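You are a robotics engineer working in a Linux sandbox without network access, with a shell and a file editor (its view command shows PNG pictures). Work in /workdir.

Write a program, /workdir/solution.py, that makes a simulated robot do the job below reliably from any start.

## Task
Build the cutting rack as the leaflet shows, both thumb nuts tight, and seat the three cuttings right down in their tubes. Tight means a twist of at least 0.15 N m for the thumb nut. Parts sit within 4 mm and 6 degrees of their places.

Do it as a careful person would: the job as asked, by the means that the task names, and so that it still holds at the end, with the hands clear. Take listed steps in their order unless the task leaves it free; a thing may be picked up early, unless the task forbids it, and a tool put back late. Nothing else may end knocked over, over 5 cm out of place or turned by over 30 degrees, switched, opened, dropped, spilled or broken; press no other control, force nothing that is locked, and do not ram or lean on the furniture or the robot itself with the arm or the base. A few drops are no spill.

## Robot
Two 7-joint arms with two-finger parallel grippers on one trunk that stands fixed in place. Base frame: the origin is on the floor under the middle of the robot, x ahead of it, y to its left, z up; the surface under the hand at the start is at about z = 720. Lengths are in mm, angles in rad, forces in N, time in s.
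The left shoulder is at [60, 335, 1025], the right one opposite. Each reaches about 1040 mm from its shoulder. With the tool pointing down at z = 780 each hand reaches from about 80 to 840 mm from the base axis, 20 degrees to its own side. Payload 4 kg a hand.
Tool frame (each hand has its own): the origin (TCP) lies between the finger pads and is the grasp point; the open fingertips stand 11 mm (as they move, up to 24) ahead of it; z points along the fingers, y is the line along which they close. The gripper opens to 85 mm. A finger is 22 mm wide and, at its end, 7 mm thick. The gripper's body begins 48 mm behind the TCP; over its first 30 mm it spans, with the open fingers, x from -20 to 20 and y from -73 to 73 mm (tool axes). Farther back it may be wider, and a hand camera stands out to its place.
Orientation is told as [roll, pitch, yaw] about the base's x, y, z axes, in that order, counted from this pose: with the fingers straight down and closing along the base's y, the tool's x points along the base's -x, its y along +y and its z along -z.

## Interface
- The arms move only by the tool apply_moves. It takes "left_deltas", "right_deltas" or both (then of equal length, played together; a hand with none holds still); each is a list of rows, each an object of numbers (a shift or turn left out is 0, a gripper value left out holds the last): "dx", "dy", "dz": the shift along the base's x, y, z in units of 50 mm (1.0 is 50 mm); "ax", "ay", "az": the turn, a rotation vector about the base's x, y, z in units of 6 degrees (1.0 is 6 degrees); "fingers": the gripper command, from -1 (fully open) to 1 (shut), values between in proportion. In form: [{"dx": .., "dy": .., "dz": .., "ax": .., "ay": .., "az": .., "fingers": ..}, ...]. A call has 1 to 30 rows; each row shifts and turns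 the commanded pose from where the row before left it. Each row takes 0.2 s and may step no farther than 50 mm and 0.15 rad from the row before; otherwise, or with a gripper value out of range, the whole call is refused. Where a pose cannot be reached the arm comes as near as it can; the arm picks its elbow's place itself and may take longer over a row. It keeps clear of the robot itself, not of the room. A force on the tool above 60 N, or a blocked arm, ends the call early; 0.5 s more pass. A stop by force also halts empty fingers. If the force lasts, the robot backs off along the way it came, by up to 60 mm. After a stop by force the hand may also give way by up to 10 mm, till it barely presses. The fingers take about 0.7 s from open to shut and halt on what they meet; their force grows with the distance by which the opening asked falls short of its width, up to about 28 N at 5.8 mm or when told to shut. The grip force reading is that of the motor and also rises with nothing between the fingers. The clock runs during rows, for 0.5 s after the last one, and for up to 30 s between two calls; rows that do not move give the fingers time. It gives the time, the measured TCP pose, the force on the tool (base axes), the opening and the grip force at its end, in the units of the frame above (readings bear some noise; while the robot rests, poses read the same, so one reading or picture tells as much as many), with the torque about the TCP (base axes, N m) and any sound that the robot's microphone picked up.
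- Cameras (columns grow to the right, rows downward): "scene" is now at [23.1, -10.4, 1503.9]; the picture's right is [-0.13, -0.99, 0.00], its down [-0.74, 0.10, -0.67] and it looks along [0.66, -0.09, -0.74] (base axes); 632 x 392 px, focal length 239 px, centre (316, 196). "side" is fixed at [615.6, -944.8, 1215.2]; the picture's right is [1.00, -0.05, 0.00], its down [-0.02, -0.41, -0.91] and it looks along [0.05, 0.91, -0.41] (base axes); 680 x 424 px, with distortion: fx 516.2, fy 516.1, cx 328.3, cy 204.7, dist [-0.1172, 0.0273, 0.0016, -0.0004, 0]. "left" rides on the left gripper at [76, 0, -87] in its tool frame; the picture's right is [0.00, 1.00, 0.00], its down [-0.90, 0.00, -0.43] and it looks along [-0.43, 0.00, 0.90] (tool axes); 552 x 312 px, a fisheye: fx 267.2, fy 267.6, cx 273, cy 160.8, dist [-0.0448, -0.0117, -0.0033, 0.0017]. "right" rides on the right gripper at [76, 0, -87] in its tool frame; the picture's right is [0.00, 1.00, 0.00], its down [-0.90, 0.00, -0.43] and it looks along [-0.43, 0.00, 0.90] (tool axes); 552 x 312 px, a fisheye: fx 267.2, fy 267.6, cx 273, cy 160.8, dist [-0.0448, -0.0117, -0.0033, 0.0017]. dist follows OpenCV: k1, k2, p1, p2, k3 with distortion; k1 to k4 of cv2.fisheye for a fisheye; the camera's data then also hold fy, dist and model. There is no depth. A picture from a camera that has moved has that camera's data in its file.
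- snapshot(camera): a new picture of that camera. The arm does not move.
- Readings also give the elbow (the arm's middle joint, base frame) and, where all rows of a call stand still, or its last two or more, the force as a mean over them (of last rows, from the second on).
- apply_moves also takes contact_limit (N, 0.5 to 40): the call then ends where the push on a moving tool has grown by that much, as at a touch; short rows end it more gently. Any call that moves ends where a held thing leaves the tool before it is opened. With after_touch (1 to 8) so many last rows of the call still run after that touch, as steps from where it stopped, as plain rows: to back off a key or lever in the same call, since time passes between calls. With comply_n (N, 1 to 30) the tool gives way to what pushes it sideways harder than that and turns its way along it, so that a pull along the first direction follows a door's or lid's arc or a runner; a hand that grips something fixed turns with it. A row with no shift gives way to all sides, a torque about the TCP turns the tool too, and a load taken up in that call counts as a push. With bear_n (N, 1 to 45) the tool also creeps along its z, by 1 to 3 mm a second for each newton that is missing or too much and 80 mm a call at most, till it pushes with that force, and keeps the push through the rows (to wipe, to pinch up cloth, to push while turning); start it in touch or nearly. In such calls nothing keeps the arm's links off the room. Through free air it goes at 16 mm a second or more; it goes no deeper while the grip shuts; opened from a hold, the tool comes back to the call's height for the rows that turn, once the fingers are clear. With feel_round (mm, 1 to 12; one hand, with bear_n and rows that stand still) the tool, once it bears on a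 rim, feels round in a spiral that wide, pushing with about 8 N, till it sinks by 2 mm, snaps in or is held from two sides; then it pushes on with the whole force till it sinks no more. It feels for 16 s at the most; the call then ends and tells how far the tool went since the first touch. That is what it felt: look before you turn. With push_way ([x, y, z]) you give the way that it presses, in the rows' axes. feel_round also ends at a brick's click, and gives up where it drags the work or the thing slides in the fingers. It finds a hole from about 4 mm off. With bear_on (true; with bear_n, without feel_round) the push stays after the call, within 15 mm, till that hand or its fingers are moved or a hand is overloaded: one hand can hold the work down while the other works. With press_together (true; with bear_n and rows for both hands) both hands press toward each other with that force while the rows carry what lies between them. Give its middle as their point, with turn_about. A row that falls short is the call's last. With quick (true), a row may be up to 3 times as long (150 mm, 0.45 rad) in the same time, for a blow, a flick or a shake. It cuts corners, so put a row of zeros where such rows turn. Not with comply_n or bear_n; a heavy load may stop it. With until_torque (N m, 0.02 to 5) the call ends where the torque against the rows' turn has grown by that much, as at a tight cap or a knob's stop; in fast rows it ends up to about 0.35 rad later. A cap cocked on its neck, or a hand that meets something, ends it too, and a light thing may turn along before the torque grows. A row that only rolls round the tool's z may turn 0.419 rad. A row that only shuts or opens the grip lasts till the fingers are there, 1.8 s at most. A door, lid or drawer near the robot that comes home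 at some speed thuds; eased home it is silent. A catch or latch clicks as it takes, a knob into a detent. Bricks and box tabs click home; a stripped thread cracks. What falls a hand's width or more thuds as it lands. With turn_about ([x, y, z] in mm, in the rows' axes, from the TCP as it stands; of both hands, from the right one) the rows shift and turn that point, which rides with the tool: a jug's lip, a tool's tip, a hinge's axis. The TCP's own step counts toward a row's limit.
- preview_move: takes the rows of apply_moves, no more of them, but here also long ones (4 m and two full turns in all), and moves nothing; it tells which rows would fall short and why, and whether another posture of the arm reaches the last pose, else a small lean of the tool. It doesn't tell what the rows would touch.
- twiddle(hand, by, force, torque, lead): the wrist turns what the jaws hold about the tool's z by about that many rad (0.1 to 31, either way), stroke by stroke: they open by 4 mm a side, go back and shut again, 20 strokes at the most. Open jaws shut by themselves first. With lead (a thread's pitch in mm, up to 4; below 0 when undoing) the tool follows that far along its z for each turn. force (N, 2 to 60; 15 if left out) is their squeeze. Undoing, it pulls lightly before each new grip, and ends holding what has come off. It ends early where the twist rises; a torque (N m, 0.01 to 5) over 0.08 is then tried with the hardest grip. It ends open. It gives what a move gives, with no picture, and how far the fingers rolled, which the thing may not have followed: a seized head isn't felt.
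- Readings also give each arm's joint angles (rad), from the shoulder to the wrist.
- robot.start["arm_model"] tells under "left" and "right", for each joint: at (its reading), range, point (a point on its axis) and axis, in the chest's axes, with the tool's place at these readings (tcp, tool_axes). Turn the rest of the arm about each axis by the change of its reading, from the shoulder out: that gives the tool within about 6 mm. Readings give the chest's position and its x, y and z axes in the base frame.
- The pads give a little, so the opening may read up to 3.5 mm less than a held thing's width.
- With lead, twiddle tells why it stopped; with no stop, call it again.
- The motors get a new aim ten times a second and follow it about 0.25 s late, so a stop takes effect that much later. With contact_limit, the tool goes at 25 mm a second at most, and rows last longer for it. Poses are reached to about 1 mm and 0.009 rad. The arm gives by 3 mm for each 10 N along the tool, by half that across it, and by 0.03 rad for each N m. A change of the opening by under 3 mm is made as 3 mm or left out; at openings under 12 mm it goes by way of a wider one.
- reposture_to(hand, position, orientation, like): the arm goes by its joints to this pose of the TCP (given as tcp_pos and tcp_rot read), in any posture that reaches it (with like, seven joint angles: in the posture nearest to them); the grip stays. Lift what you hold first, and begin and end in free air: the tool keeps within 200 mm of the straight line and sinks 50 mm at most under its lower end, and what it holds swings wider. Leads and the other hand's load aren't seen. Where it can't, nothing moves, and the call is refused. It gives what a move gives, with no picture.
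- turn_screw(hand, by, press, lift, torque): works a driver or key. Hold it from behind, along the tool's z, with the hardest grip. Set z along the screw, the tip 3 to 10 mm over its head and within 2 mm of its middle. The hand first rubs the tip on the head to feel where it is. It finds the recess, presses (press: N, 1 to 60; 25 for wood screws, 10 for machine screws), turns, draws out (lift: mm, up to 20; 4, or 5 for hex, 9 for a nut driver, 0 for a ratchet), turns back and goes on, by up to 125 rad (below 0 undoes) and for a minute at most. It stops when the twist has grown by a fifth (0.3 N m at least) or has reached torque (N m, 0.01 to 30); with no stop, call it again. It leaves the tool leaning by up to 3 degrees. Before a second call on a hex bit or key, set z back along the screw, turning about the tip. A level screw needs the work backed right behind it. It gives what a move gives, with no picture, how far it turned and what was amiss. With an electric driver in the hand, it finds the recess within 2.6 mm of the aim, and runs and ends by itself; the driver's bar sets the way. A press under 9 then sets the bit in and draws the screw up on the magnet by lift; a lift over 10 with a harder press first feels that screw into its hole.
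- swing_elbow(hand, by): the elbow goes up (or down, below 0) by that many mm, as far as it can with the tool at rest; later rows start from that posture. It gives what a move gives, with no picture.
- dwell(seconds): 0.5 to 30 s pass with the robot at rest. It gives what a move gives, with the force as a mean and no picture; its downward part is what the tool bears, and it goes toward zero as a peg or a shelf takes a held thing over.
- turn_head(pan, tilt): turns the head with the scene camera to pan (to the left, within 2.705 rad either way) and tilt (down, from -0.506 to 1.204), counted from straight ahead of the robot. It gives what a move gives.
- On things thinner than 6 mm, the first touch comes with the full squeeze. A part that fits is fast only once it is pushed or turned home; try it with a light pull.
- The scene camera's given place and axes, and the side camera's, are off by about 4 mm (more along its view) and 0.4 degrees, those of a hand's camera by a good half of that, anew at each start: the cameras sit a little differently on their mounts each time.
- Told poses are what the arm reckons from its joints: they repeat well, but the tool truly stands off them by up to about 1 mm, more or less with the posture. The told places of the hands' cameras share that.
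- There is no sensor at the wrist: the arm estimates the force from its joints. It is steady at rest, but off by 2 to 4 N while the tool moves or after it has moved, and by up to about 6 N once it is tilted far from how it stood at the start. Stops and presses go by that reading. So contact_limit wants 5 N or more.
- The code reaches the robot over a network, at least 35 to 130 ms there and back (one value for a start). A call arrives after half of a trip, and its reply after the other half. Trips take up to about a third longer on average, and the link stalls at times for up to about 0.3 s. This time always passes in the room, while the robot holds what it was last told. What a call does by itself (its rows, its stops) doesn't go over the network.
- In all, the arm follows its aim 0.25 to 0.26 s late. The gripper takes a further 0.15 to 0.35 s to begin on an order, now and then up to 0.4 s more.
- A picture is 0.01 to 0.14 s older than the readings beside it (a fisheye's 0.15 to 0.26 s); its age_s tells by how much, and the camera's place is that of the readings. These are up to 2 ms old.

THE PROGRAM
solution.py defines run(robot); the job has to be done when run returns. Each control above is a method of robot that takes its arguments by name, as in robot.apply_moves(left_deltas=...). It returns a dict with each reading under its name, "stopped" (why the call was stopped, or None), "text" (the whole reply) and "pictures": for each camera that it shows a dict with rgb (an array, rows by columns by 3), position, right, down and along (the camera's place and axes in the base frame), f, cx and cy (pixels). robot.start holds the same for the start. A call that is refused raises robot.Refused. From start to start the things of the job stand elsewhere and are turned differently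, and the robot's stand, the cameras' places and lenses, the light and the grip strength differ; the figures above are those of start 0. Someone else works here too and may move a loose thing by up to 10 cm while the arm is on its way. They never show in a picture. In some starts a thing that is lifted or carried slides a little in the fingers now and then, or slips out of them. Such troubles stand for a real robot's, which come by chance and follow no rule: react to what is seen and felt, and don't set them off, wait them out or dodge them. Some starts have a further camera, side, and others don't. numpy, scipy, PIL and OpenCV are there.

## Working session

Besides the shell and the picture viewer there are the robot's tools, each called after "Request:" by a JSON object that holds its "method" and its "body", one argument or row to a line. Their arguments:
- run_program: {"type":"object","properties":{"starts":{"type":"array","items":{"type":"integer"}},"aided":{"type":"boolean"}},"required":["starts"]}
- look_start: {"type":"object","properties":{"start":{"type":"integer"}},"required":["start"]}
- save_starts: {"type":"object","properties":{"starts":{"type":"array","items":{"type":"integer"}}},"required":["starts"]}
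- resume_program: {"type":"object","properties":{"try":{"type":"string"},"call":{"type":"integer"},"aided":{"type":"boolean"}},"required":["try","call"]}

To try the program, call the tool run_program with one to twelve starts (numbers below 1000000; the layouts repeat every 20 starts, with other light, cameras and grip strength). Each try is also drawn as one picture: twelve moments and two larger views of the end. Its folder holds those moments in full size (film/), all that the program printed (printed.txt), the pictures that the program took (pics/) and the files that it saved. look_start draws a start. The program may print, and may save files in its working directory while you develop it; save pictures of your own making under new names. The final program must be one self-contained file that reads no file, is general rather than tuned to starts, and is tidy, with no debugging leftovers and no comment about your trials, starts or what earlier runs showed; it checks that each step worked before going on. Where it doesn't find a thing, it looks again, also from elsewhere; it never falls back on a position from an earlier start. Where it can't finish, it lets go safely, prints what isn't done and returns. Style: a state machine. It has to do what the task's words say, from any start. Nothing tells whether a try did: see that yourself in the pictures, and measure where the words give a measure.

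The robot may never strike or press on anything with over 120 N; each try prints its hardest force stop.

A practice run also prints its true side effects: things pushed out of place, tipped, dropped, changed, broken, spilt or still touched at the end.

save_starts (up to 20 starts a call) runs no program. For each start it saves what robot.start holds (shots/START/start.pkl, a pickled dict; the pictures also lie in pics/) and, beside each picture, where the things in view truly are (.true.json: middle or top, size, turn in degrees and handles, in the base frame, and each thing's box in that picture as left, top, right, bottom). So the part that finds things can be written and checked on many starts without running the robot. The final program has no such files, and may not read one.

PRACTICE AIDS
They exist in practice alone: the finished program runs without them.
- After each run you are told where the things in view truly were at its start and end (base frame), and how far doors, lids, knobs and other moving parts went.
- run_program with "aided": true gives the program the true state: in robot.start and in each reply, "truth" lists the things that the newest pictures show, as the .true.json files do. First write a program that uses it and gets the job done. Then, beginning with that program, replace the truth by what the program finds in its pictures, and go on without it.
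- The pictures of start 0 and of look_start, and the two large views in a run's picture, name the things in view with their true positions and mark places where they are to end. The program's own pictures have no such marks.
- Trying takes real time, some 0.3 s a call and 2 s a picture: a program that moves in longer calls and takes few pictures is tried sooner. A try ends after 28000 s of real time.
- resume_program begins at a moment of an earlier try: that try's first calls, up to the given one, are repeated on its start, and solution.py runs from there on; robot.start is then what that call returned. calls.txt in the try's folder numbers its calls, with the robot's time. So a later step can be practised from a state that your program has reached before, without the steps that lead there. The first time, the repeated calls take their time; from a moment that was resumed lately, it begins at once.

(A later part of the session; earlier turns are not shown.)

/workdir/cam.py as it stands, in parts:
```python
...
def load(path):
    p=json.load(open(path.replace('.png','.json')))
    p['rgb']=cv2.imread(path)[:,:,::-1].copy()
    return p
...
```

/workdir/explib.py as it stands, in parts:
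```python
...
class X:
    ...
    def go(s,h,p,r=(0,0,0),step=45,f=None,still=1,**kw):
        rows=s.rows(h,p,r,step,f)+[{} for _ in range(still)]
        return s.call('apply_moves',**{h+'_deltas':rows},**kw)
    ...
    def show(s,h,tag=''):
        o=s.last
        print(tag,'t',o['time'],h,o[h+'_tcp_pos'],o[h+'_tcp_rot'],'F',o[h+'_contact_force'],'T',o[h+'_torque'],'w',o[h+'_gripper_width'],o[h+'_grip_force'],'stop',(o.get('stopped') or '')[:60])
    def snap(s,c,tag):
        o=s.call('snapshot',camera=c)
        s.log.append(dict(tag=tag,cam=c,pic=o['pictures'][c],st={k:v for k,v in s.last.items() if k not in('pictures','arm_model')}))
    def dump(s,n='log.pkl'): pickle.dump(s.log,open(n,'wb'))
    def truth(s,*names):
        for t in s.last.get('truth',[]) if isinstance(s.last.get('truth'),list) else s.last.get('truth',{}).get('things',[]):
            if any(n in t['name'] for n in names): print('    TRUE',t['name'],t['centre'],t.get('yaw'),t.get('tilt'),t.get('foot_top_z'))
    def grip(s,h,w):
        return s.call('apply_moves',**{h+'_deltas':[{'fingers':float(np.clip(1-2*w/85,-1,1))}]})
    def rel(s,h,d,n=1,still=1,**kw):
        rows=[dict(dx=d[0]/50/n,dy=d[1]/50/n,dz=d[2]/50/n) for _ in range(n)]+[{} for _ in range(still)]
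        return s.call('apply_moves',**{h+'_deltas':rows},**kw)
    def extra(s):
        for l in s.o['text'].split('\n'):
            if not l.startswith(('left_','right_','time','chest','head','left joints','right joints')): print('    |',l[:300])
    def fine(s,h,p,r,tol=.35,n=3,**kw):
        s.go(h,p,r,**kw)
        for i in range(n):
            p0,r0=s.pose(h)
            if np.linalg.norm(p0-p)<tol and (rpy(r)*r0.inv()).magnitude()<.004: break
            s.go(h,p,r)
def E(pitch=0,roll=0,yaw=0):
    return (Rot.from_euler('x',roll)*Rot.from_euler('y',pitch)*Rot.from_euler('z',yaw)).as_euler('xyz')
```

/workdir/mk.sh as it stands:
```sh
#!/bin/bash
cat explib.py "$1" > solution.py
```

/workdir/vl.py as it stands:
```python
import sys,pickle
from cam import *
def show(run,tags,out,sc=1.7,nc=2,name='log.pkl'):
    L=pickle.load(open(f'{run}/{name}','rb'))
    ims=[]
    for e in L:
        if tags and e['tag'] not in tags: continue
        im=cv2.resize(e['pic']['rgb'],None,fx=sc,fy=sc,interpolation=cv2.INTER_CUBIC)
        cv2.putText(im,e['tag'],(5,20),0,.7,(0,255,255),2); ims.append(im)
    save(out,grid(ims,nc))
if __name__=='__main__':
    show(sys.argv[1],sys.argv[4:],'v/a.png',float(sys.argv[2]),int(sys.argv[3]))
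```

View /workdir/v/a.png

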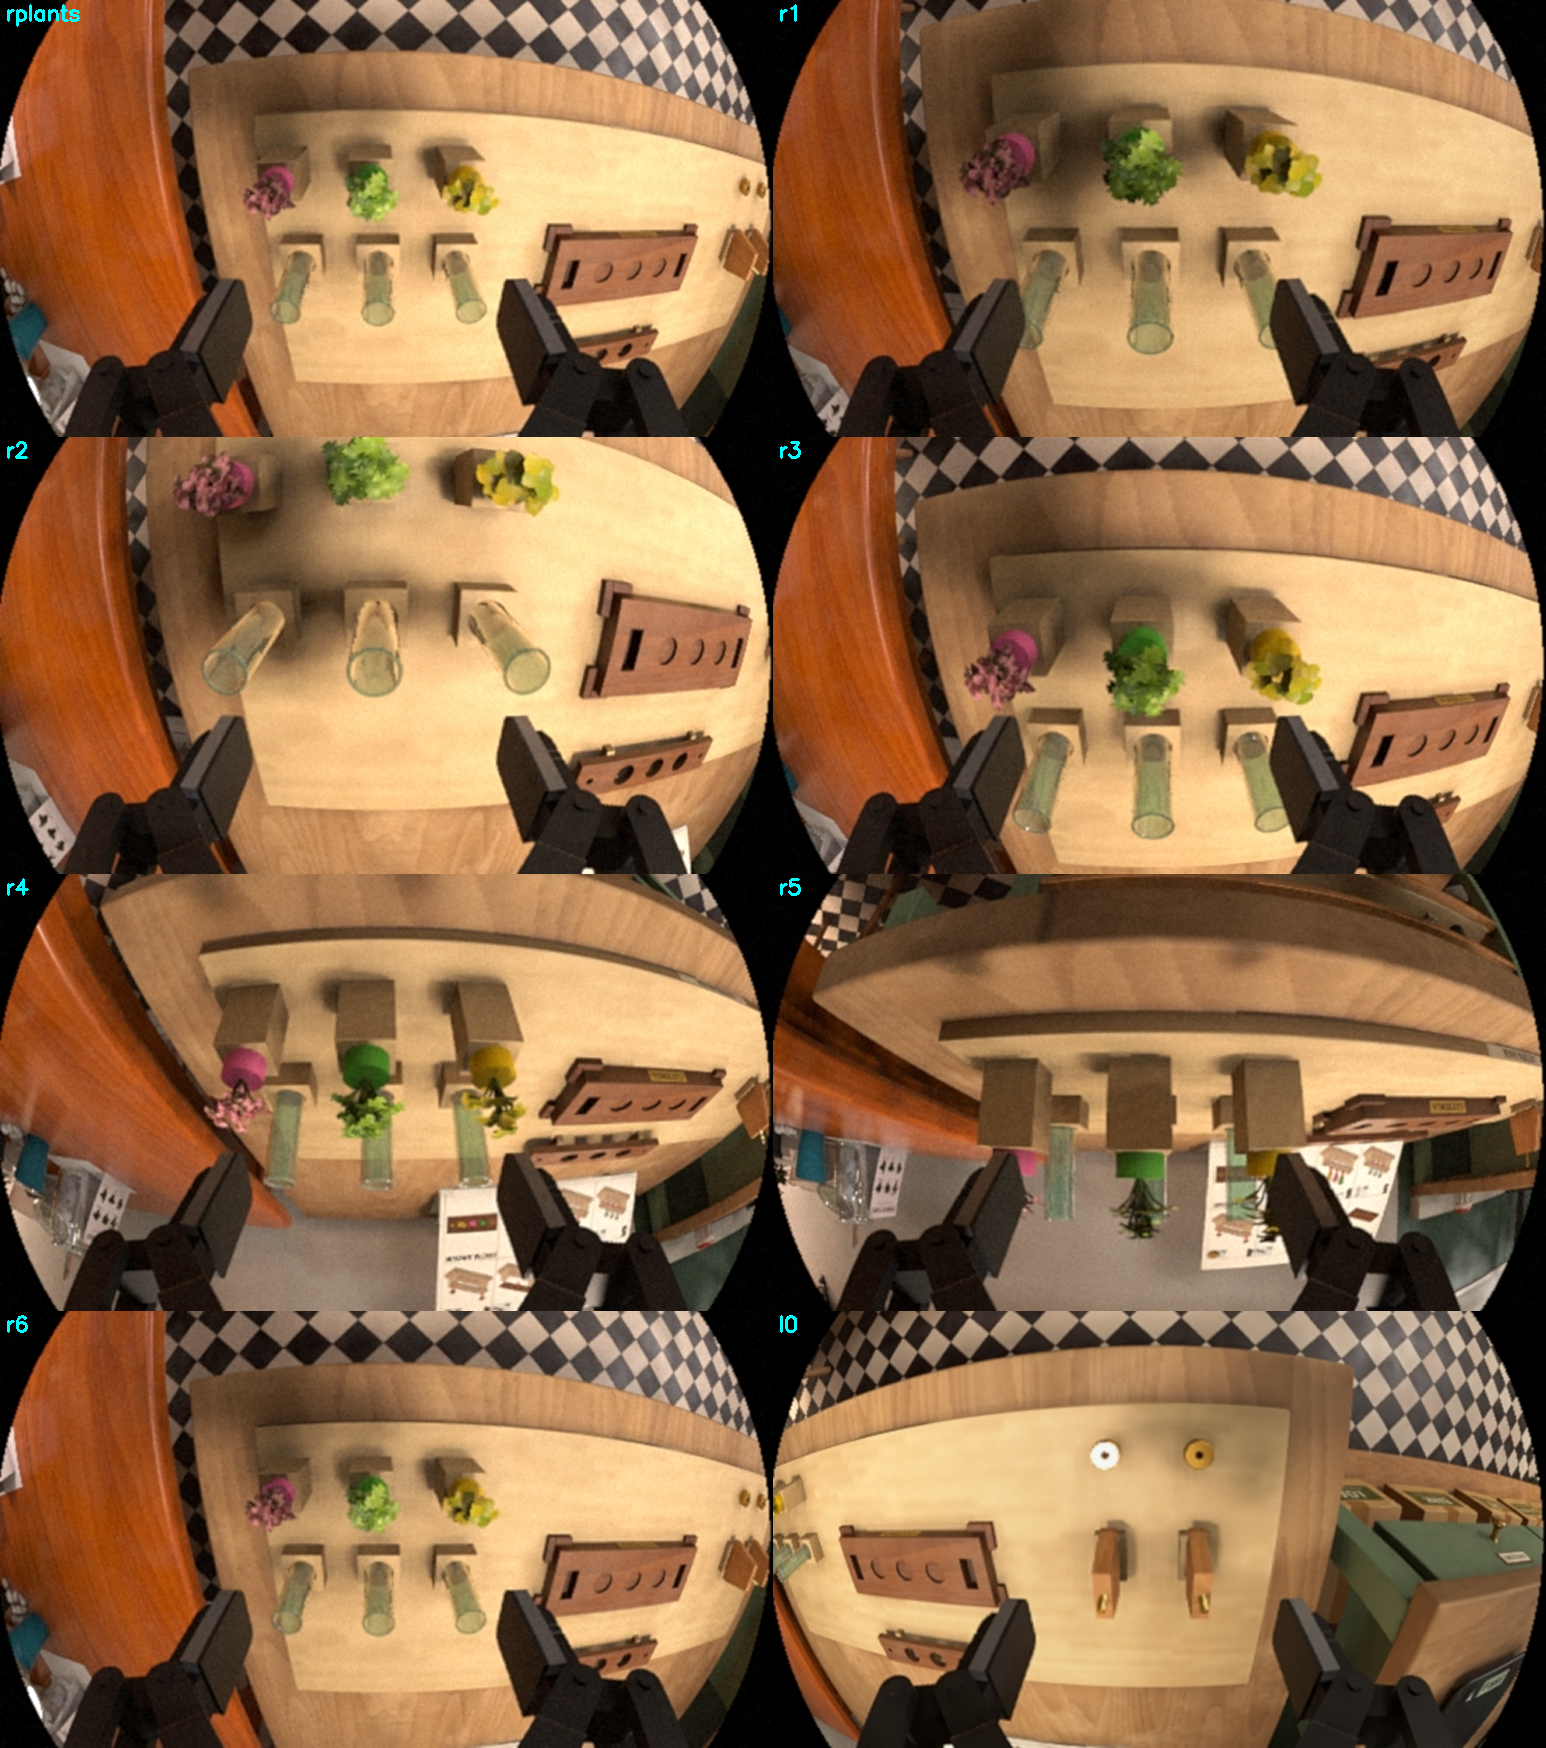

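```bash
cd /workdir; cat > e9.py <<'EOF'
def run(robot):
    x=X(robot); h='right'
    r=E(-.31,0,-1.5708)
    x.rel(h,[0,0,2],1,1)
    x.grip(h,0)
    x.rel(h,[0,0,30],3)
    x.go(h,[800,-100,865],r)
    r=E(-.31,0,-1.5708+.012)
    x.fine(h,[712.9,-100.2,850],r)
    x.rel(h,[0,0,-30],15,0,contact_limit=6); x.show(h,'touch'); x.truth('rail','upright')
    x.grip(h,54); x.rel(h,[0,0,50],2)
    r=E(-.3,0,0)
    for k,(y0,y1) in enumerate(((-290,-29),(-359,-75),(-428,-121))):
        x.go(h,[680,y0,900],r,f=0.1)
        x.fine(h,[693,y0,860],r); x.snap(h,f't{k}a')
        x.fine(h,[693,y0,834],r); x.snap(h,f't{k}b')
        x.grip(h,0); x.show(h,'grip'); x.truth('tube')
        x.rel(h,[0,0,105],4); x.snap(h,f't{k}c')
        x.fine(h,[713,y1,935],r); x.show(h); x.snap(h,f't{k}d'); x.truth('rooting')
        x.rel(h,[0,0,-100],25,0,contact_limit=6); x.show(h,'touch'); x.snap(h,f't{k}e'); x.truth('rooting')
        x.grip(h,36); x.rel(h,[0,0,45],2); x.snap(h,f't{k}f'); x.truth('rooting')
    x.go(h,[600,-300,950],E(-.3,0,-1.5))
    x.go(h,[560,-330,930],E(-.8,0,-3.1415)); x.show(h); print(x.last['right_joint angles'],x.last['right_elbow']); x.snap(h,'c0')
    r=E(-1.25,0,-3.1415)
    x.go(h,[530,-364,850],r); x.show(h); print(x.last['right_joint angles'],x.last['right_elbow']); x.snap(h,'c1')
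    x.fine(h,[555,-364,815],r); x.show(h); print(x.last['right_joint angles'],x.last['right_elbow']); x.snap(h,'c2'); x.snap('side','sc2'); x.truth('cutting')
    x.dump()
EOF
./mk.sh e9.py
```

```text
(no output)
```

Request:
{"method": "resume_program", "body": {
  "try": "runs/005_start0",
  "call": 77,
  "aided": true
}}

```text
start 0: the program ran to its end; ended at 214 s after 94 calls; force stops 0; side effects: none; picture: runs/011_start0/film.png
truly, at the start (base frame, mm): rack upright middle [703.0, 235.0, 777.0], turned -90.0 degrees; rack upright middle [703.0, 160.0, 777.0], turned -90.0 degrees; tube rail middle [848.0, -75.0, 749.0], turned -90.0 degrees; rooting tube middle [698.0, -290.0, 778.0], turned -90.0 degrees; rooting tube middle [698.0, -359.0, 778.0], turned -90.0 degrees; rooting tube middle [698.0, -428.0, 778.0], turned -90.0 degrees; ivy cutting middle [612.0, -363.0, 779.0], turned -90.0 degrees; nerve plant cutting middle [613.0, -432.0, 775.0], turned -90.0 degrees; peperomia cutting middle [615.0, -296.0, 780.0], turned -90.0 degrees; thumb nut middle [608.0, 235.0, 739.0], turned -90.0 degrees; thumb nut middle [608.0, 160.0, 739.0], turned -90.0 degrees; cutting rack base middle [718.0, -75.0, 742.0], turned -90.0 degrees; cutting rack board middle [728.0, -75.0, 749.0], turned -90.0 degrees
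truly, at the end (base frame, mm): rack upright middle [717.0, 14.0, 783.0], turned -90.0 degrees; rack upright middle [718.0, -166.0, 783.0], turned -90.0 degrees; tube rail middle [718.0, -76.0, 815.0], turned -90.0 degrees; rooting tube middle [718.0, -30.0, 793.0], turned -90.0 degrees; rooting tube middle [717.0, -75.0, 793.0], turned -90.0 degrees; rooting tube middle [717.0, -122.0, 793.0], turned -90.0 degrees; ivy cutting middle [612.0, -363.0, 779.0], turned -90.0 degrees; nerve plant cutting middle [613.0, -432.0, 775.0], turned -90.0 degrees; peperomia cutting middle [615.0, -296.0, 780.0], turned -90.0 degrees; thumb nut middle [608.0, 235.0, 739.0], turned -90.0 degrees; thumb nut middle [608.0, 160.0, 739.0], turned -90.0 degrees; cutting rack base middle [718.0, -76.0, 742.0], turned -90.0 degrees; cutting rack board middle [728.0, -75.0, 749.0], turned -90.0 degrees
e [698.0, -428.0, 778.0] -90.0 0 [732.0, 824.0]
    TRUE rooting tube [718.0, -30.0, 793.0] -90.0 0 [747.0, 839.0]
    TRUE rooting tube [717.0, -75.0, 793.0] -90.0 0 [747.0, 839.0]
    TRUE rooting tube [698.0, -428.0, 778.0] -90.0 0 [732.0, 824.0]
grip t 184.9 right [693.2, -427.5, 833.6] [0.005, -0.304, 0.005] F [-0.5, 0.2, 0.4] T [-0.04, -0.21, -0.15] w 24.0 27.7 stop 
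    TRUE tube rail [718.0, -75.0, 815.0] -90.0 0 [810.0, 820.0]
    TRUE rooting tube [718.0, -30.0, 793.0] -90.0 0 [747.0, 839.0]
    TRUE rooting tube [717.0, -75.0, 793.0] -90.0 0 [747.0, 839.0]
    TRUE rooting tube [698.0, -428.0, 778.0] -90.0 1 [732.0, 824.0]
 t 191.9 right [713.2, -120.7, 935.1] [-0.002, -0.299, 0.001] F [0.5, -0.9, -0.7] T [0.13, -0.14, -0.09] w 24.0 27.8 stop 
    TRUE rooting tube [718.0, -30.0, 793.0] -90.0 0 [747.0, 839.0]
    TRUE rooting tube [717.0, -75.0, 793.0] -90.0 0 [747.0, 839.0]
    TRUE rooting tube [717.0, -121.0, 879.0] -90.0 1 [833.0, 926.0]
touch t 197.6 right [713.1, -121.1, 848.6] [0.005, -0.302, 0.0] F [1.1, -0.8, 1.0] T [0.19, -0.11, 0.04] w 24.0 27.8 stop stopped in row 24 (right hand): the force on the tool change
    TRUE rooting tube [718.0, -30.0, 793.0] -90.0 0 [747.0, 839.0]
    TRUE rooting tube [717.0, -75.0, 793.0] -90.0 0 [747.0, 839.0]
    TRUE rooting tube [717.0, -121.0, 793.0] -90.0 1 [747.0, 839.0]
    TRUE rooting tube [718.0, -30.0, 793.0] -90.0 0 [747.0, 839.0]
    TRUE rooting tube [717.0, -75.0, 793.0] -90.0 0 [747.0, 839.0]
    TRUE rooting tube [717.0, -122.0, 793.0] -90.0 0 [747.0, 839.0]
 t 206.8 right [560.8, -330.8, 930.3] [0.003, 0.801, -3.13] F [-0.1, -0.9, 0.3] T [0.26, -0.15, -0.13] w 36.0 0.0 stop 
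[-0.246, 0.34, -0.29, 2.33, -0.257, -0.33, 0.3] [193.0, -369.0, 1422.0]
 t 208.3 right [549.7, -343.0, 900.2] [0.002, 0.97, -3.14] F [0.2, 0.0, 0.7] T [0.18, -0.08, -0.06] w 36.0 0.2 stop 
[-0.412, 0.586, -0.468, 2.529, -0.164, -0.911, 0.319] [269.0, -428.0, 1376.9]
 t 213.3 right [550.1, -344.5, 894.5] [0.005, 0.986, -3.135] F [0.2, -0.7, 0.1] T [-0.01, -0.16, -0.18] w 36.0 0.1 stop 
[-0.808, 0.965, -1.138, 2.529, -0.515, -1.189, 0.941] [290.0, -584.1, 1269.1]
    TRUE ivy cutting [612.0, -363.0, 779.0] -90.0 0 [733.0, 824.0]
    TRUE nerve plant cutting [613.0, -432.0, 775.0] -90.0 0 [733.0, 818.0]
    TRUE peperomia cutting [615.0, -296.0, 780.0] -90.0 0 [733.0, 827.0]
    TRUE cutting rack base [718.0, -76.0, 742.0] -90.0 0 [732.0, 752.0]
    TRUE cutting rack board [728.0, -75.0, 749.0] -90.0 0 [720.0, 779.0]
```

```bash
cd /workdir; python3 vl.py runs/011_start0 1.4 2 t1a t1b t0c t1d t1e t2f c0 c2
```

```text
(no output)
```

View /workdir/v/a.png

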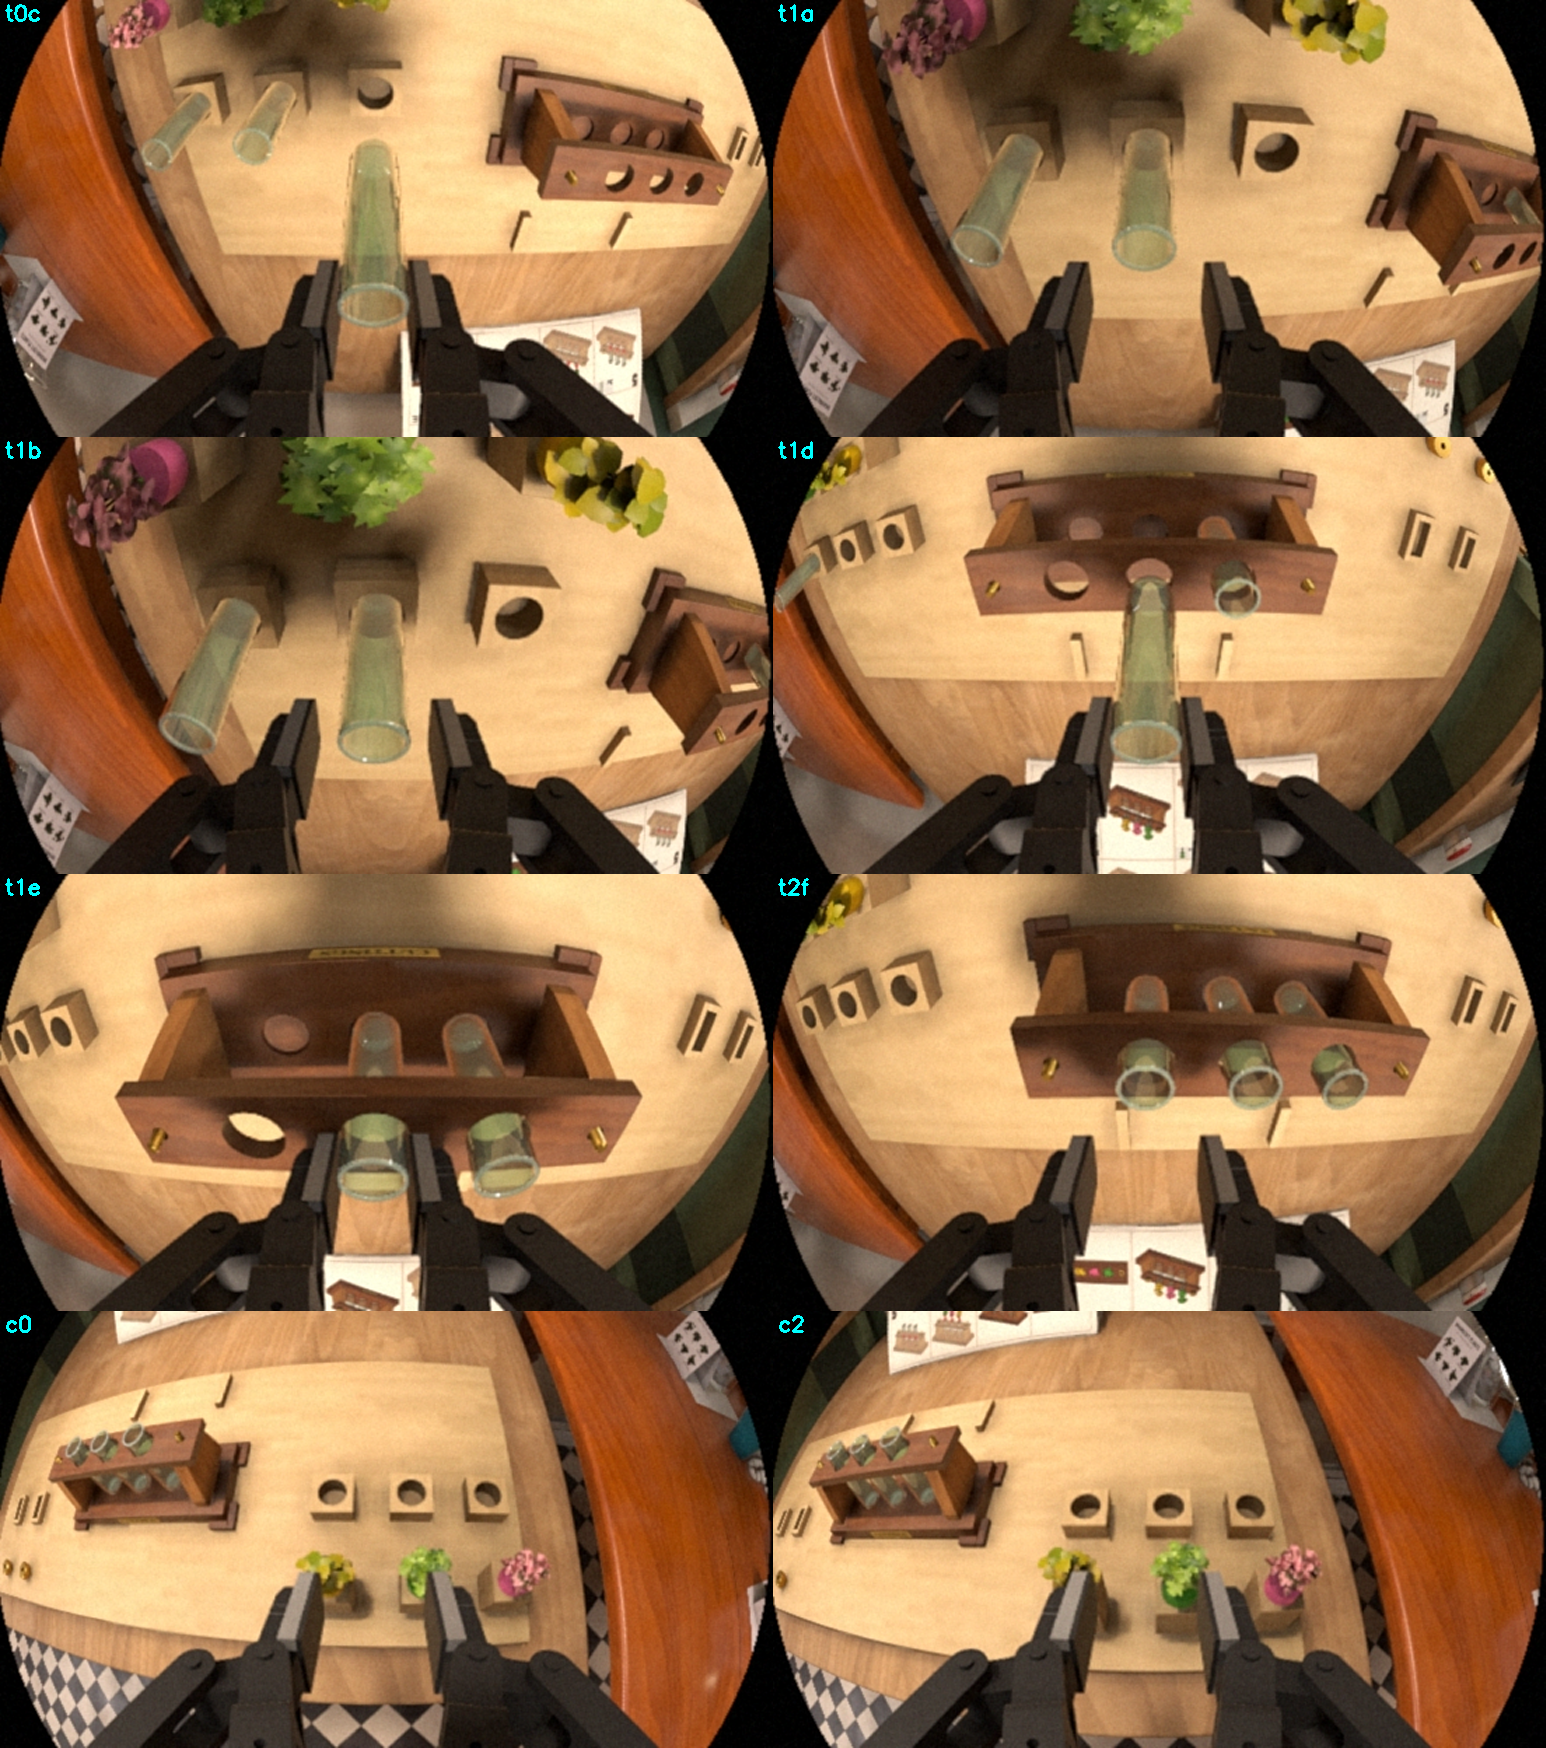

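```bash
cd /workdir; tail -16 runs/011_start0/calls.txt | cut -c1-150; python3 -c "
import pickle
s=pickle.load(open('shots/0/start.pkl','rb'))
for j in s['arm_model']['right']['joints'] if 'joints' in s['arm_model']['right'] else s['arm_model']['right']: print(j)
print(s['arm_model']['right'].keys()); print(s.keys())
"
```

```text
156 197.6 s apply_moves
157 197.7 s snapshot
158 198.9 s apply_moves
159 200.2 s apply_moves
160 200.3 s snapshot
161 203.3 s apply_moves
162 206.8 s apply_moves
163 206.9 s snapshot
164 208.3 s apply_moves
165 208.5 s snapshot
166 209.8 s apply_moves
167 210.9 s apply_moves
168 212.1 s apply_moves
169 213.3 s apply_moves
170 213.4 s snapshot
171 213.6 s snapshot
at
range
point
axis
slides
tcp
tool_axes
dict_keys(['at', 'range', 'point', 'axis', 'slides', 'tcp', 'tool_axes'])
dict_keys(['stopped', 'text', 'time', 'left_tcp_pos', 'left_tcp_rot', 'left_contact_force', 'left_torque', 'left_gripper_width', 'left_grip_force', 'left_joint angles', 'left_elbow', 'right_tcp_pos', 'right_tcp_rot', 'right_contact_force', 'right_torque', 'right_gripper_width', 'right_grip_force', 'right_joint angles', 'right_elbow', 'chest position', 'chest axes', 'head pan, tilt', 'pictures', 'arm_model'])
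```

```bash
cd /workdir; python3 -c "
import pickle
s=pickle.load(open('shots/0/start.pkl','rb'))
print(s['arm_model']['right'])
"
cat > e10.py <<'EOF'
def run(robot):
    x=X(robot); h='right'
    def J(): print('     J',x.last['right_joint angles'],x.last['right_elbow'])
    x.go(h,[640,-300,940],E(-.5,0,0))
    r=E(-1.0,0,0)
    x.go(h,[570,-364,870],r); x.show(h); J(); x.snap(h,'c0')
    x.fine(h,[572,-364,822],r); x.show(h); J(); x.snap(h,'c1')
    x.fine(h,[594,-364,803.5],r); x.show(h); J(); x.snap(h,'c2'); x.snap('side','sc2')
    x.grip(h,0); x.show(h,'grip'); x.truth('ivy'); x.snap(h,'c3')
    x.rel(h,[0,0,60],3); x.show(h); J(); x.snap(h,'c4'); x.truth('ivy')
    x.go(h,[620,-340,920],r); x.show(h); J()
    x.fine(h,[699,-30,920],r); x.show(h); J(); x.snap(h,'c5'); x.truth('ivy','rooting')
    x.rel(h,[0,0,-30],6); x.snap(h,'c6'); x.snap('side','sc6')
    x.rel(h,[0,0,-40],20,0,contact_limit=6); x.show(h,'touch'); x.truth('ivy'); x.snap(h,'c7')
    for i in range(8):
        x.rel(h,[0,0,-2],1,2); x.show(h,'down'); x.extra(); x.truth('ivy')
        if x.last[h+'_contact_force'][2]>25: break
    x.snap(h,'c8')
    for i in range(8):
        x.rel(h,[0,0,2],1,2); x.show(h,'up')
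        if x.last[h+'_contact_force'][2]<3: break
    x.grip(h,36); x.rel(h,[-35,0,20],2); x.snap(h,'c9'); x.truth('ivy','rooting')
    x.dump()
EOF
./mk.sh e10.py
```

```text
{'at': [-0.60493, 0.68574, -1.09293, 1.46869, 0.61331, 1.35734, 2.61764], 'range': [[-3.05433, 3.05433], [-2.19911, 2.19911], [-3.05433, 3.05433], [0.03491, 2.53073], [-3.05433, 3.05433], [-2.04204, 2.04204], [-3.05433, 3.05433]], 'point': [[60.0, -330.0, -128.4], [56.9, -334.4, 0.0], [162.9, -415.4, 162.8], [270.5, -486.3, 329.2], [445.1, -379.6, 288.9], [534.7, -327.7, 266.5], [534.8, -327.5, 99.1]], 'axis': [[0.0, 0.0, 1.0], [0.5687, 0.8226, 0.0], [-0.5208, 0.3601, -0.774], [-0.3037, 0.7692, 0.5622], [-0.8467, -0.4885, 0.2109], [-0.4998, 0.8661, -0.0005], [-0.0011, -0.0001, 1.0]], 'slides': [False, False, False, False, False, False, False], 'tcp': [534.9, -327.5, -43.0], 'tool_axes': [[-1.0, 0.0006, -0.0011], [0.0006, 1.0, 0.0001], [0.0011, 0.0001, -1.0]]}
```

Request:
{"method": "resume_program", "body": {
  "try": "runs/011_start0",
  "call": 160,
  "aided": true
}}

```text
start 0: the program ran to its end; ended at 251 s after 47 calls; force stops 0; side effects: none; picture: runs/012_start0/film.png
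truly, at the start (base frame, mm): rack upright middle [703.0, 235.0, 777.0], turned -90.0 degrees; rack upright middle [703.0, 160.0, 777.0], turned -90.0 degrees; tube rail middle [848.0, -75.0, 749.0], turned -90.0 degrees; rooting tube middle [698.0, -290.0, 778.0], turned -90.0 degrees; rooting tube middle [698.0, -359.0, 778.0], turned -90.0 degrees; rooting tube middle [698.0, -428.0, 778.0], turned -90.0 degrees; ivy cutting middle [612.0, -363.0, 779.0], turned -90.0 degrees; nerve plant cutting middle [613.0, -432.0, 775.0], turned -90.0 degrees; peperomia cutting middle [615.0, -296.0, 780.0], turned -90.0 degrees; thumb nut middle [608.0, 235.0, 739.0], turned -90.0 degrees; thumb nut middle [608.0, 160.0, 739.0], turned -90.0 degrees; cutting rack base middle [718.0, -75.0, 742.0], turned -90.0 degrees; cutting rack board middle [728.0, -75.0, 749.0], turned -90.0 degrees
truly, at the end (base frame, mm): rack upright middle [718.0, 14.0, 783.0], turned -90.0 degrees; rack upright middle [718.0, -166.0, 783.0], turned -90.0 degrees; tube rail middle [719.0, -75.0, 815.0], turned -90.0 degrees; rooting tube middle [718.0, -30.0, 793.0], turned -90.0 degrees; rooting tube middle [718.0, -75.0, 793.0], turned -90.0 degrees; rooting tube middle [718.0, -122.0, 793.0], turned -90.0 degrees; ivy cutting middle [718.0, -28.0, 839.0], turned -110.0 degrees; nerve plant cutting middle [613.0, -432.0, 775.0], turned -90.0 degrees; peperomia cutting middle [615.0, -296.0, 780.0], turned -90.0 degrees; thumb nut middle [608.0, 235.0, 739.0], turned -90.0 degrees; thumb nut middle [608.0, 160.0, 739.0], turned -90.0 degrees; cutting rack base middle [718.0, -76.0, 742.0], turned -90.0 degrees; cutting rack board middle [728.0, -75.0, 749.0], turned -90.0 degrees
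0.4, 0.01] w 24.4 27.8 stop 
    TRUE ivy cutting [720.0, -29.0, 839.0] -109.0 3 [792.0, 886.0]
down t 232.9 right [700.4, -30.4, 861.3] [0.002, -1.016, -0.002] F [1.2, -1.2, 7.2] T [0.25, -0.11, -0.05] w 24.4 27.7 stop 
    TRUE ivy cutting [721.0, -28.0, 839.0] -110.0 3 [792.0, 885.0]
down t 234.1 right [700.5, -30.4, 861.1] [0.005, -1.019, -0.005] F [1.4, -1.5, 8.6] T [0.29, -0.24, -0.02] w 24.4 27.9 stop 
    TRUE ivy cutting [722.0, -28.0, 839.0] -110.0 2 [792.0, 885.0]
down t 235.3 right [700.6, -30.4, 861.1] [0.005, -1.021, -0.005] F [0.3, -1.8, 11.2] T [0.26, -0.21, -0.03] w 24.4 27.8 stop 
    TRUE ivy cutting [722.0, -28.0, 839.0] -110.0 2 [792.0, 885.0]
down t 236.6 right [701.0, -30.1, 860.9] [0.005, -1.023, -0.007] F [0.1, -2.0, 13.4] T [0.22, -0.18, -0.06] w 24.4 28.1 stop 
    TRUE ivy cutting [722.0, -28.0, 838.0] -110.0 2 [792.0, 885.0]
down t 237.8 right [701.1, -30.0, 860.8] [0.007, -1.028, -0.007] F [0.3, -2.3, 15.5] T [0.26, -0.23, -0.04] w 24.4 27.4 stop 
    TRUE ivy cutting [722.0, -28.0, 838.0] -110.0 2 [792.0, 885.0]
down t 239.0 right [701.6, -29.9, 860.7] [0.007, -1.032, -0.009] F [-0.5, -1.9, 17.4] T [0.15, -0.27, -0.17] w 24.4 28.2 stop 
    TRUE ivy cutting [723.0, -28.0, 838.0] -110.0 2 [792.0, 885.0]
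up t 240.3 right [701.7, -29.9, 860.7] [0.007, -1.032, -0.009] F [0.6, -0.9, 15.2] T [0.19, -0.26, -0.22] w 24.4 27.9 stop 
up t 241.6 right [701.4, -30.0, 860.8] [0.007, -1.028, -0.009] F [0.4, -1.4, 13.0] T [0.3, -0.28, -0.09] w 24.4 27.6 stop 
up t 242.8 right [701.3, -30.1, 860.9] [0.007, -1.025, -0.009] F [0.4, -1.1, 10.9] T [0.32, -0.24, -0.08] w 24.4 27.9 stop 
up t 244.0 right [700.9, -30.3, 860.9] [0.005, -1.021, -0.007] F [0.7, -0.8, 8.9] T [0.16, -0.18, -0.1] w 24.4 27.6 stop 
up t 245.2 right [700.2, -30.2, 861.1] [0.002, -1.018, -0.003] F [1.1, -0.4, 6.9] T [0.04, -0.2, -0.13] w 24.4 28.2 stop 
up t 246.4 right [699.8, -30.6, 861.4] [0.002, -1.013, -0.002] F [0.4, -0.2, 5.0] T [0.12, -0.16, -0.1] w 24.4 27.6 stop 
up t 247.7 right [700.1, -30.2, 861.5] [0.0, -1.009, 0.0] F [0.8, -0.4, 3.7] T [0.22, -0.13, -0.09] w 24.4 27.5 stop 
up t 248.9 right [698.8, -30.0, 862.0] [-0.002, -1.005, 0.002] F [0.9, -1.3, 1.3] T [0.26, -0.07, -0.13] w 24.4 27.3 stop 
    TRUE rooting tube [718.0, -30.0, 793.0] -90.0 0 [747.0, 839.0]
    TRUE rooting tube [718.0, -75.0, 793.0] -90.0 1 [747.0, 839.0]
    TRUE rooting tube [718.0, -122.0, 793.0] -90.0 1 [747.0, 839.0]
    TRUE ivy cutting [718.0, -28.0, 839.0] -110.0 0 [793.0, 884.0]
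```

```bash
cd /workdir; head -32 runs/012_start0/printed.txt | cut -c1-170 | grep -v rooting; python3 vl.py runs/012_start0 1.4 2 c0 c1 c2 c4 c5 c6 c7 c9
```

```text
 t 205.8 right [570.1, -364.0, 870.2] [0.002, -1.0, 0.0] F [0.3, -0.7, 0.0] T [0.17, -0.06, -0.03] w 36.0 0.0 stop 
     J [-0.719, 0.895, -0.824, 2.48, 2.887, 1.084, 0.705] [299.9, -549.9, 1291.1]
 t 210.2 right [572.1, -363.7, 822.6] [0.002, -0.999, 0.0] F [0.1, -0.3, 0.5] T [0.07, -0.11, -0.12] w 36.0 0.1 stop 
     J [-0.672, 1.068, -0.744, 2.47, 2.983, 1.229, 0.717] [343.1, -564.0, 1230.8]
 t 214.4 right [594.1, -364.0, 803.4] [0.002, -0.999, 0.0] F [0.2, -0.6, 1.9] T [0.03, 0.12, -0.24] w 36.0 0.0 stop 
     J [-0.653, 1.117, -0.719, 2.391, 3.004, 1.199, 0.728] [355.0, -563.9, 1213.1]
grip t 215.9 right [594.0, -363.9, 803.3] [0.002, -0.999, 0.0] F [0.3, -0.4, 2.1] T [0.0, 0.15, -0.31] w 24.4 27.4 stop 
    TRUE ivy cutting [613.0, -362.0, 780.0] -109.0 8 [732.0, 829.0]
 t 217.4 right [593.6, -363.5, 863.7] [0.002, -0.999, 0.0] F [0.6, -0.5, -0.1] T [0.09, -0.27, -0.17] w 24.4 27.4 stop 
     J [-0.689, 0.908, -0.798, 2.407, 2.887, 1.033, 0.709] [309.1, -544.7, 1286.9]
    TRUE ivy cutting [613.0, -362.0, 841.0] -109.0 8 [792.0, 889.0]
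 t 218.8 right [620.0, -340.2, 920.1] [0.002, -0.999, 0.0] F [0.2, -0.8, -0.1] T [0.04, -0.15, -0.13] w 24.4 28.0 stop 
     J [-0.644, 0.719, -0.852, 2.307, 2.7, 0.824, 0.73] [274.0, -500.1, 1344.9]
 t 222.3 right [699.1, -29.9, 919.9] [0.002, -0.999, 0.0] F [-0.3, -1.3, 0.0] T [0.19, -0.25, -0.06] w 24.4 27.7 stop 
     J [0.195, 0.925, -0.799, 1.696, 2.044, 1.063, 1.049] [389.1, -273.1, 1280.9]
    TRUE ivy cutting [718.0, -28.0, 897.0] -109.0 8 [849.0, 945.0]
touch t 229.1 right [699.9, -30.8, 862.1] [0.005, -1.005, -0.004] F [0.1, -0.3, 0.8] T [0.17, -0.16, -0.2] w 24.4 28.2 stop stopped in row 19 (right hand): the force on t
    TRUE ivy cutting [721.0, -29.0, 839.0] -109.0 3 [792.0, 886.0]
down t 230.5 right [699.8, -29.9, 861.9] [-0.005, -1.007, 0.005] F [0.6, -0.3, 3.2] T [0.15, -0.23, -0.12] w 24.4 28.2 stop 
    TRUE ivy cutting [720.0, -28.0, 839.0] -109.0 3 [792.0, 886.0]
down t 231.7 right [699.7, -30.1, 861.6] [-0.005, -1.011, 0.005] F [0.9, -1.5, 4.9] T [0.18, -0.4, 0.01] w 24.4 27.8 stop 
    TRUE ivy cutting [720.0, -29.0, 839.0] -109.0 3 [792.0, 886.0]
down t 232.9 right [700.4, -30.4, 861.3] [0.002, -1.016, -0.002] F [1.2, -1.2, 7.2] T [0.25, -0.11, -0.05] w 24.4 27.7 stop 
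    TRUE ivy cutting [721.0, -28.0, 839.0] -110.0 3 [792.0, 885.0]
down t 234.1 right [700.5, -30.4, 861.1] [0.005, -1.019, -0.005] F [1.4, -1.5, 8.6] T [0.29, -0.24, -0.02] w 24.4 27.9 stop 
    TRUE ivy cutting [722.0, -28.0, 839.0] -110.0 2 [792.0, 885.0]
down t 235.3 right [700.6, -30.4, 861.1] [0.005, -1.021, -0.005] F [0.3, -1.8, 11.2] T [0.26, -0.21, -0.03] w 24.4 27.8 stop 
    TRUE ivy cutting [722.0, -28.0, 839.0] -110.0 2 [792.0, 885.0]
down t 236.6 right [701.0, -30.1, 860.9] [0.005, -1.023, -0.007] F [0.1, -2.0, 13.4] T [0.22, -0.18, -0.06] w 24.4 28.1 stop 
```

View /workdir/v/a.png

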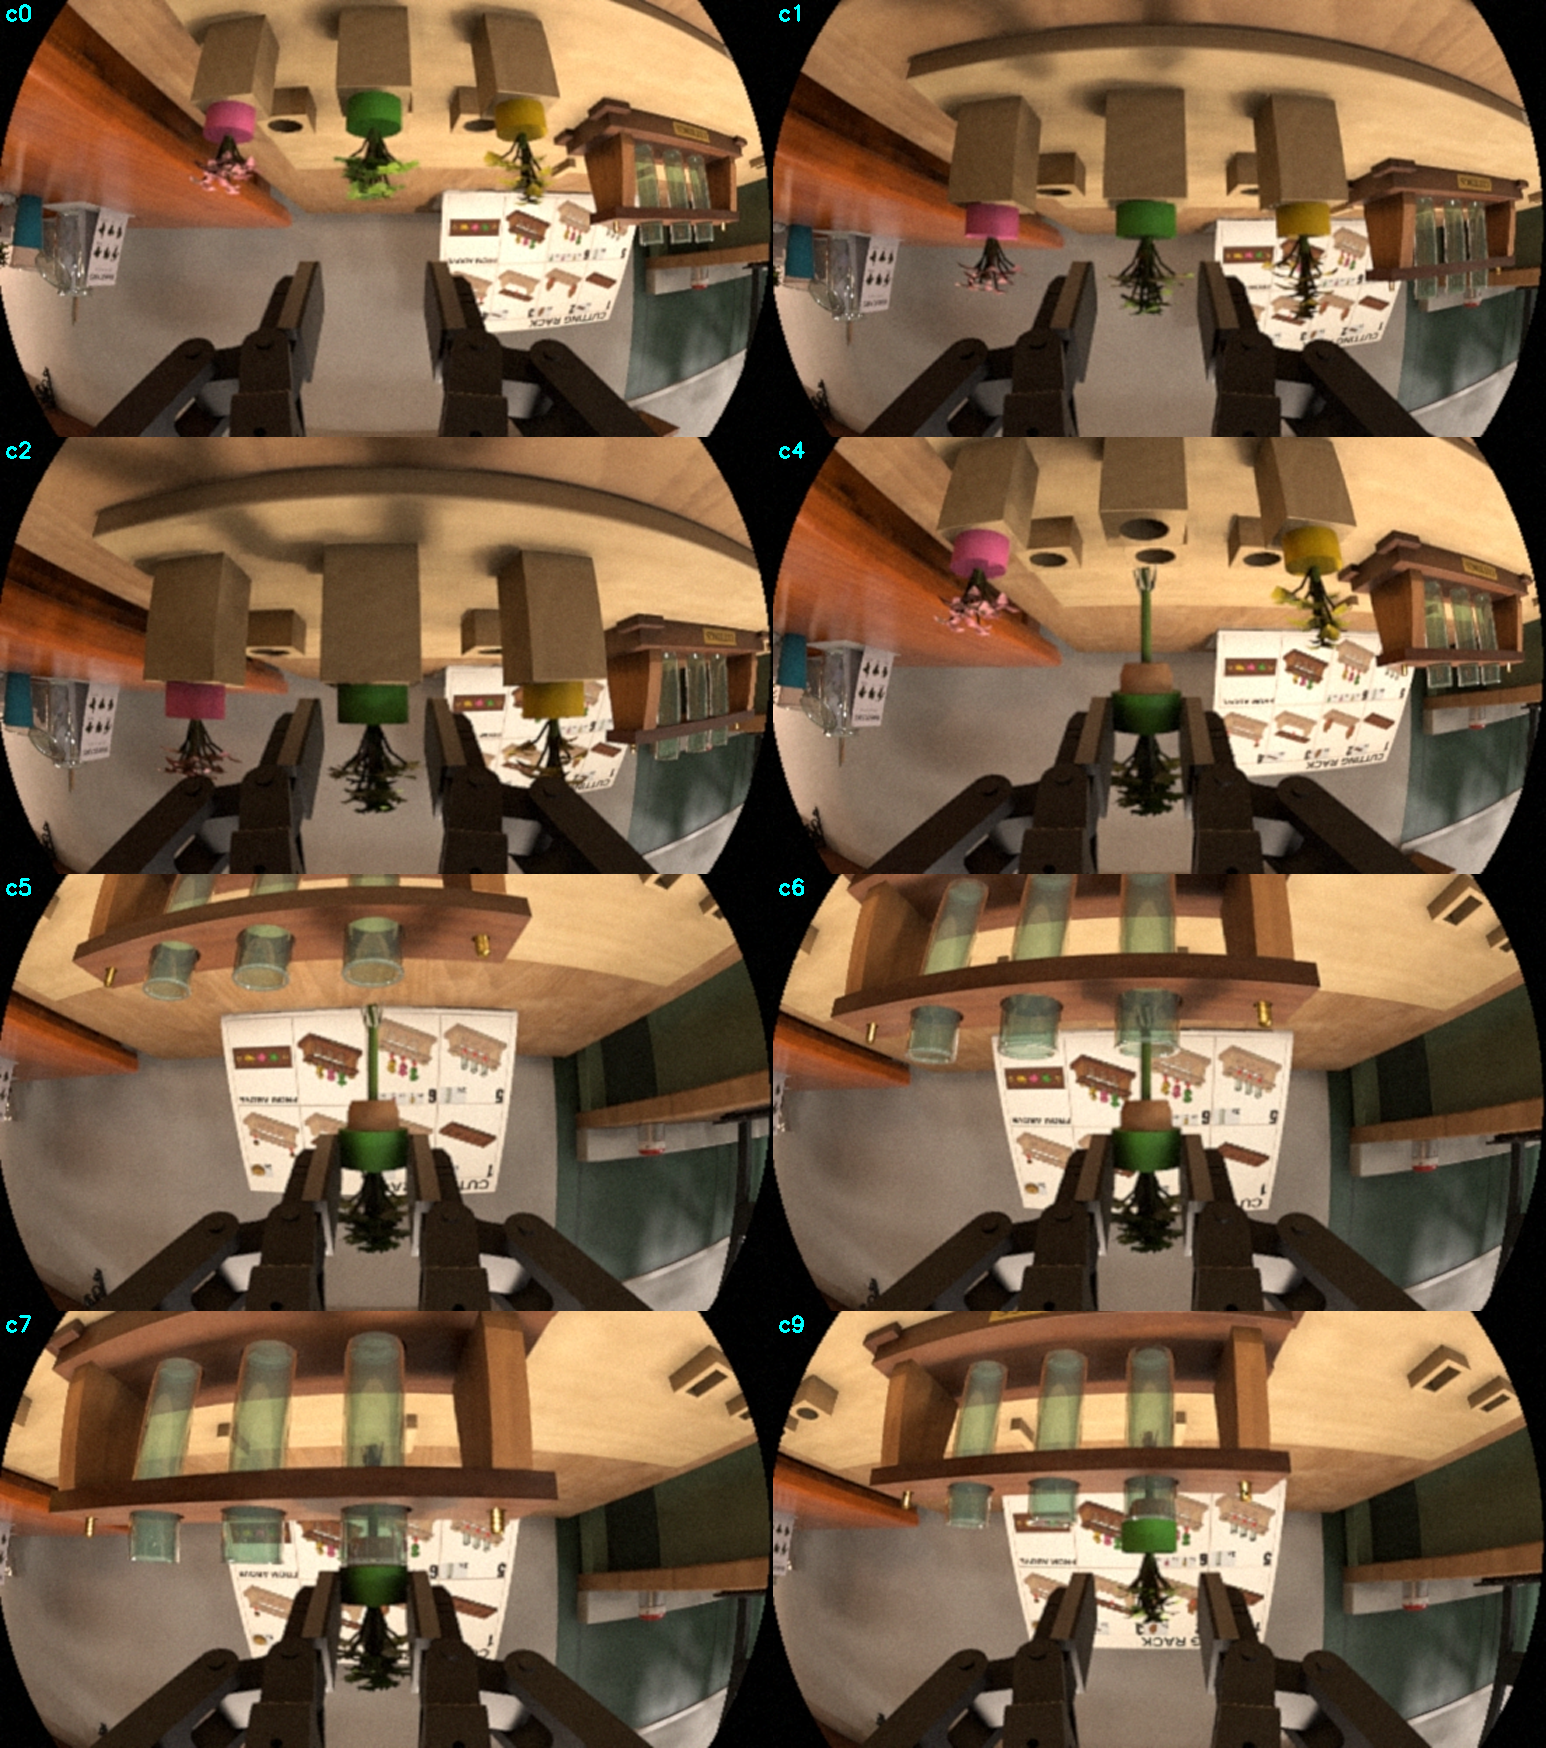

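```bash
cd /workdir; cat > e11.py <<'EOF'
def run(robot):
    x=X(robot); h='right'
    def J(): print('     J',x.last['right_joint angles'],x.last['right_elbow'])
    x.go(h,[640,-300,940],E(-.3,0,0))
    for k,(p,y0,y1,n) in enumerate(((-.2,-295,-121,'peper'),(-.6,-433,-75,'nerve'),(-1.0,-364,-29,'ivy'))):
        r=E(p,0,0); z=np.array([-np.sin(p),0,-np.cos(p)]); u=np.array([np.cos(p),0,-np.sin(p)])
        lead=8 if k==0 else 2
        off=np.array([-lead if k==0 else lead,0,2.])+11*u-24*z
        P=np.array([613,y0,779])+off
        x.go(h,P+[0,0,70],r,f=0.05); x.show(h); J()
        x.fine(h,P-z*30,r); x.snap(h,f'{k}a'); J()
        x.fine(h,P,r); x.show(h); x.truth(n)
        x.grip(h,0); x.show(h,'grip'); x.truth(n); x.snap(h,f'{k}b')
        x.rel(h,[0,0,118],4); J(); x.truth(n)
        Q=np.array([718,y1,839])+off
        x.fine(h,Q+[0,0,57],r); x.show(h); J(); x.snap(h,f'{k}c'); x.truth(n)
        x.rel(h,[0,0,-64],20,0,contact_limit=6); x.show(h,'touch'); print(Q); x.truth(n)
        x.grip(h,38); x.rel(h,-z*45,2); x.snap(h,f'{k}d'); x.truth(n)
        x.go(h,[640,-250,940],r)
    x.dump()
EOF
./mk.sh e11.py
```

```text
(no output)
```

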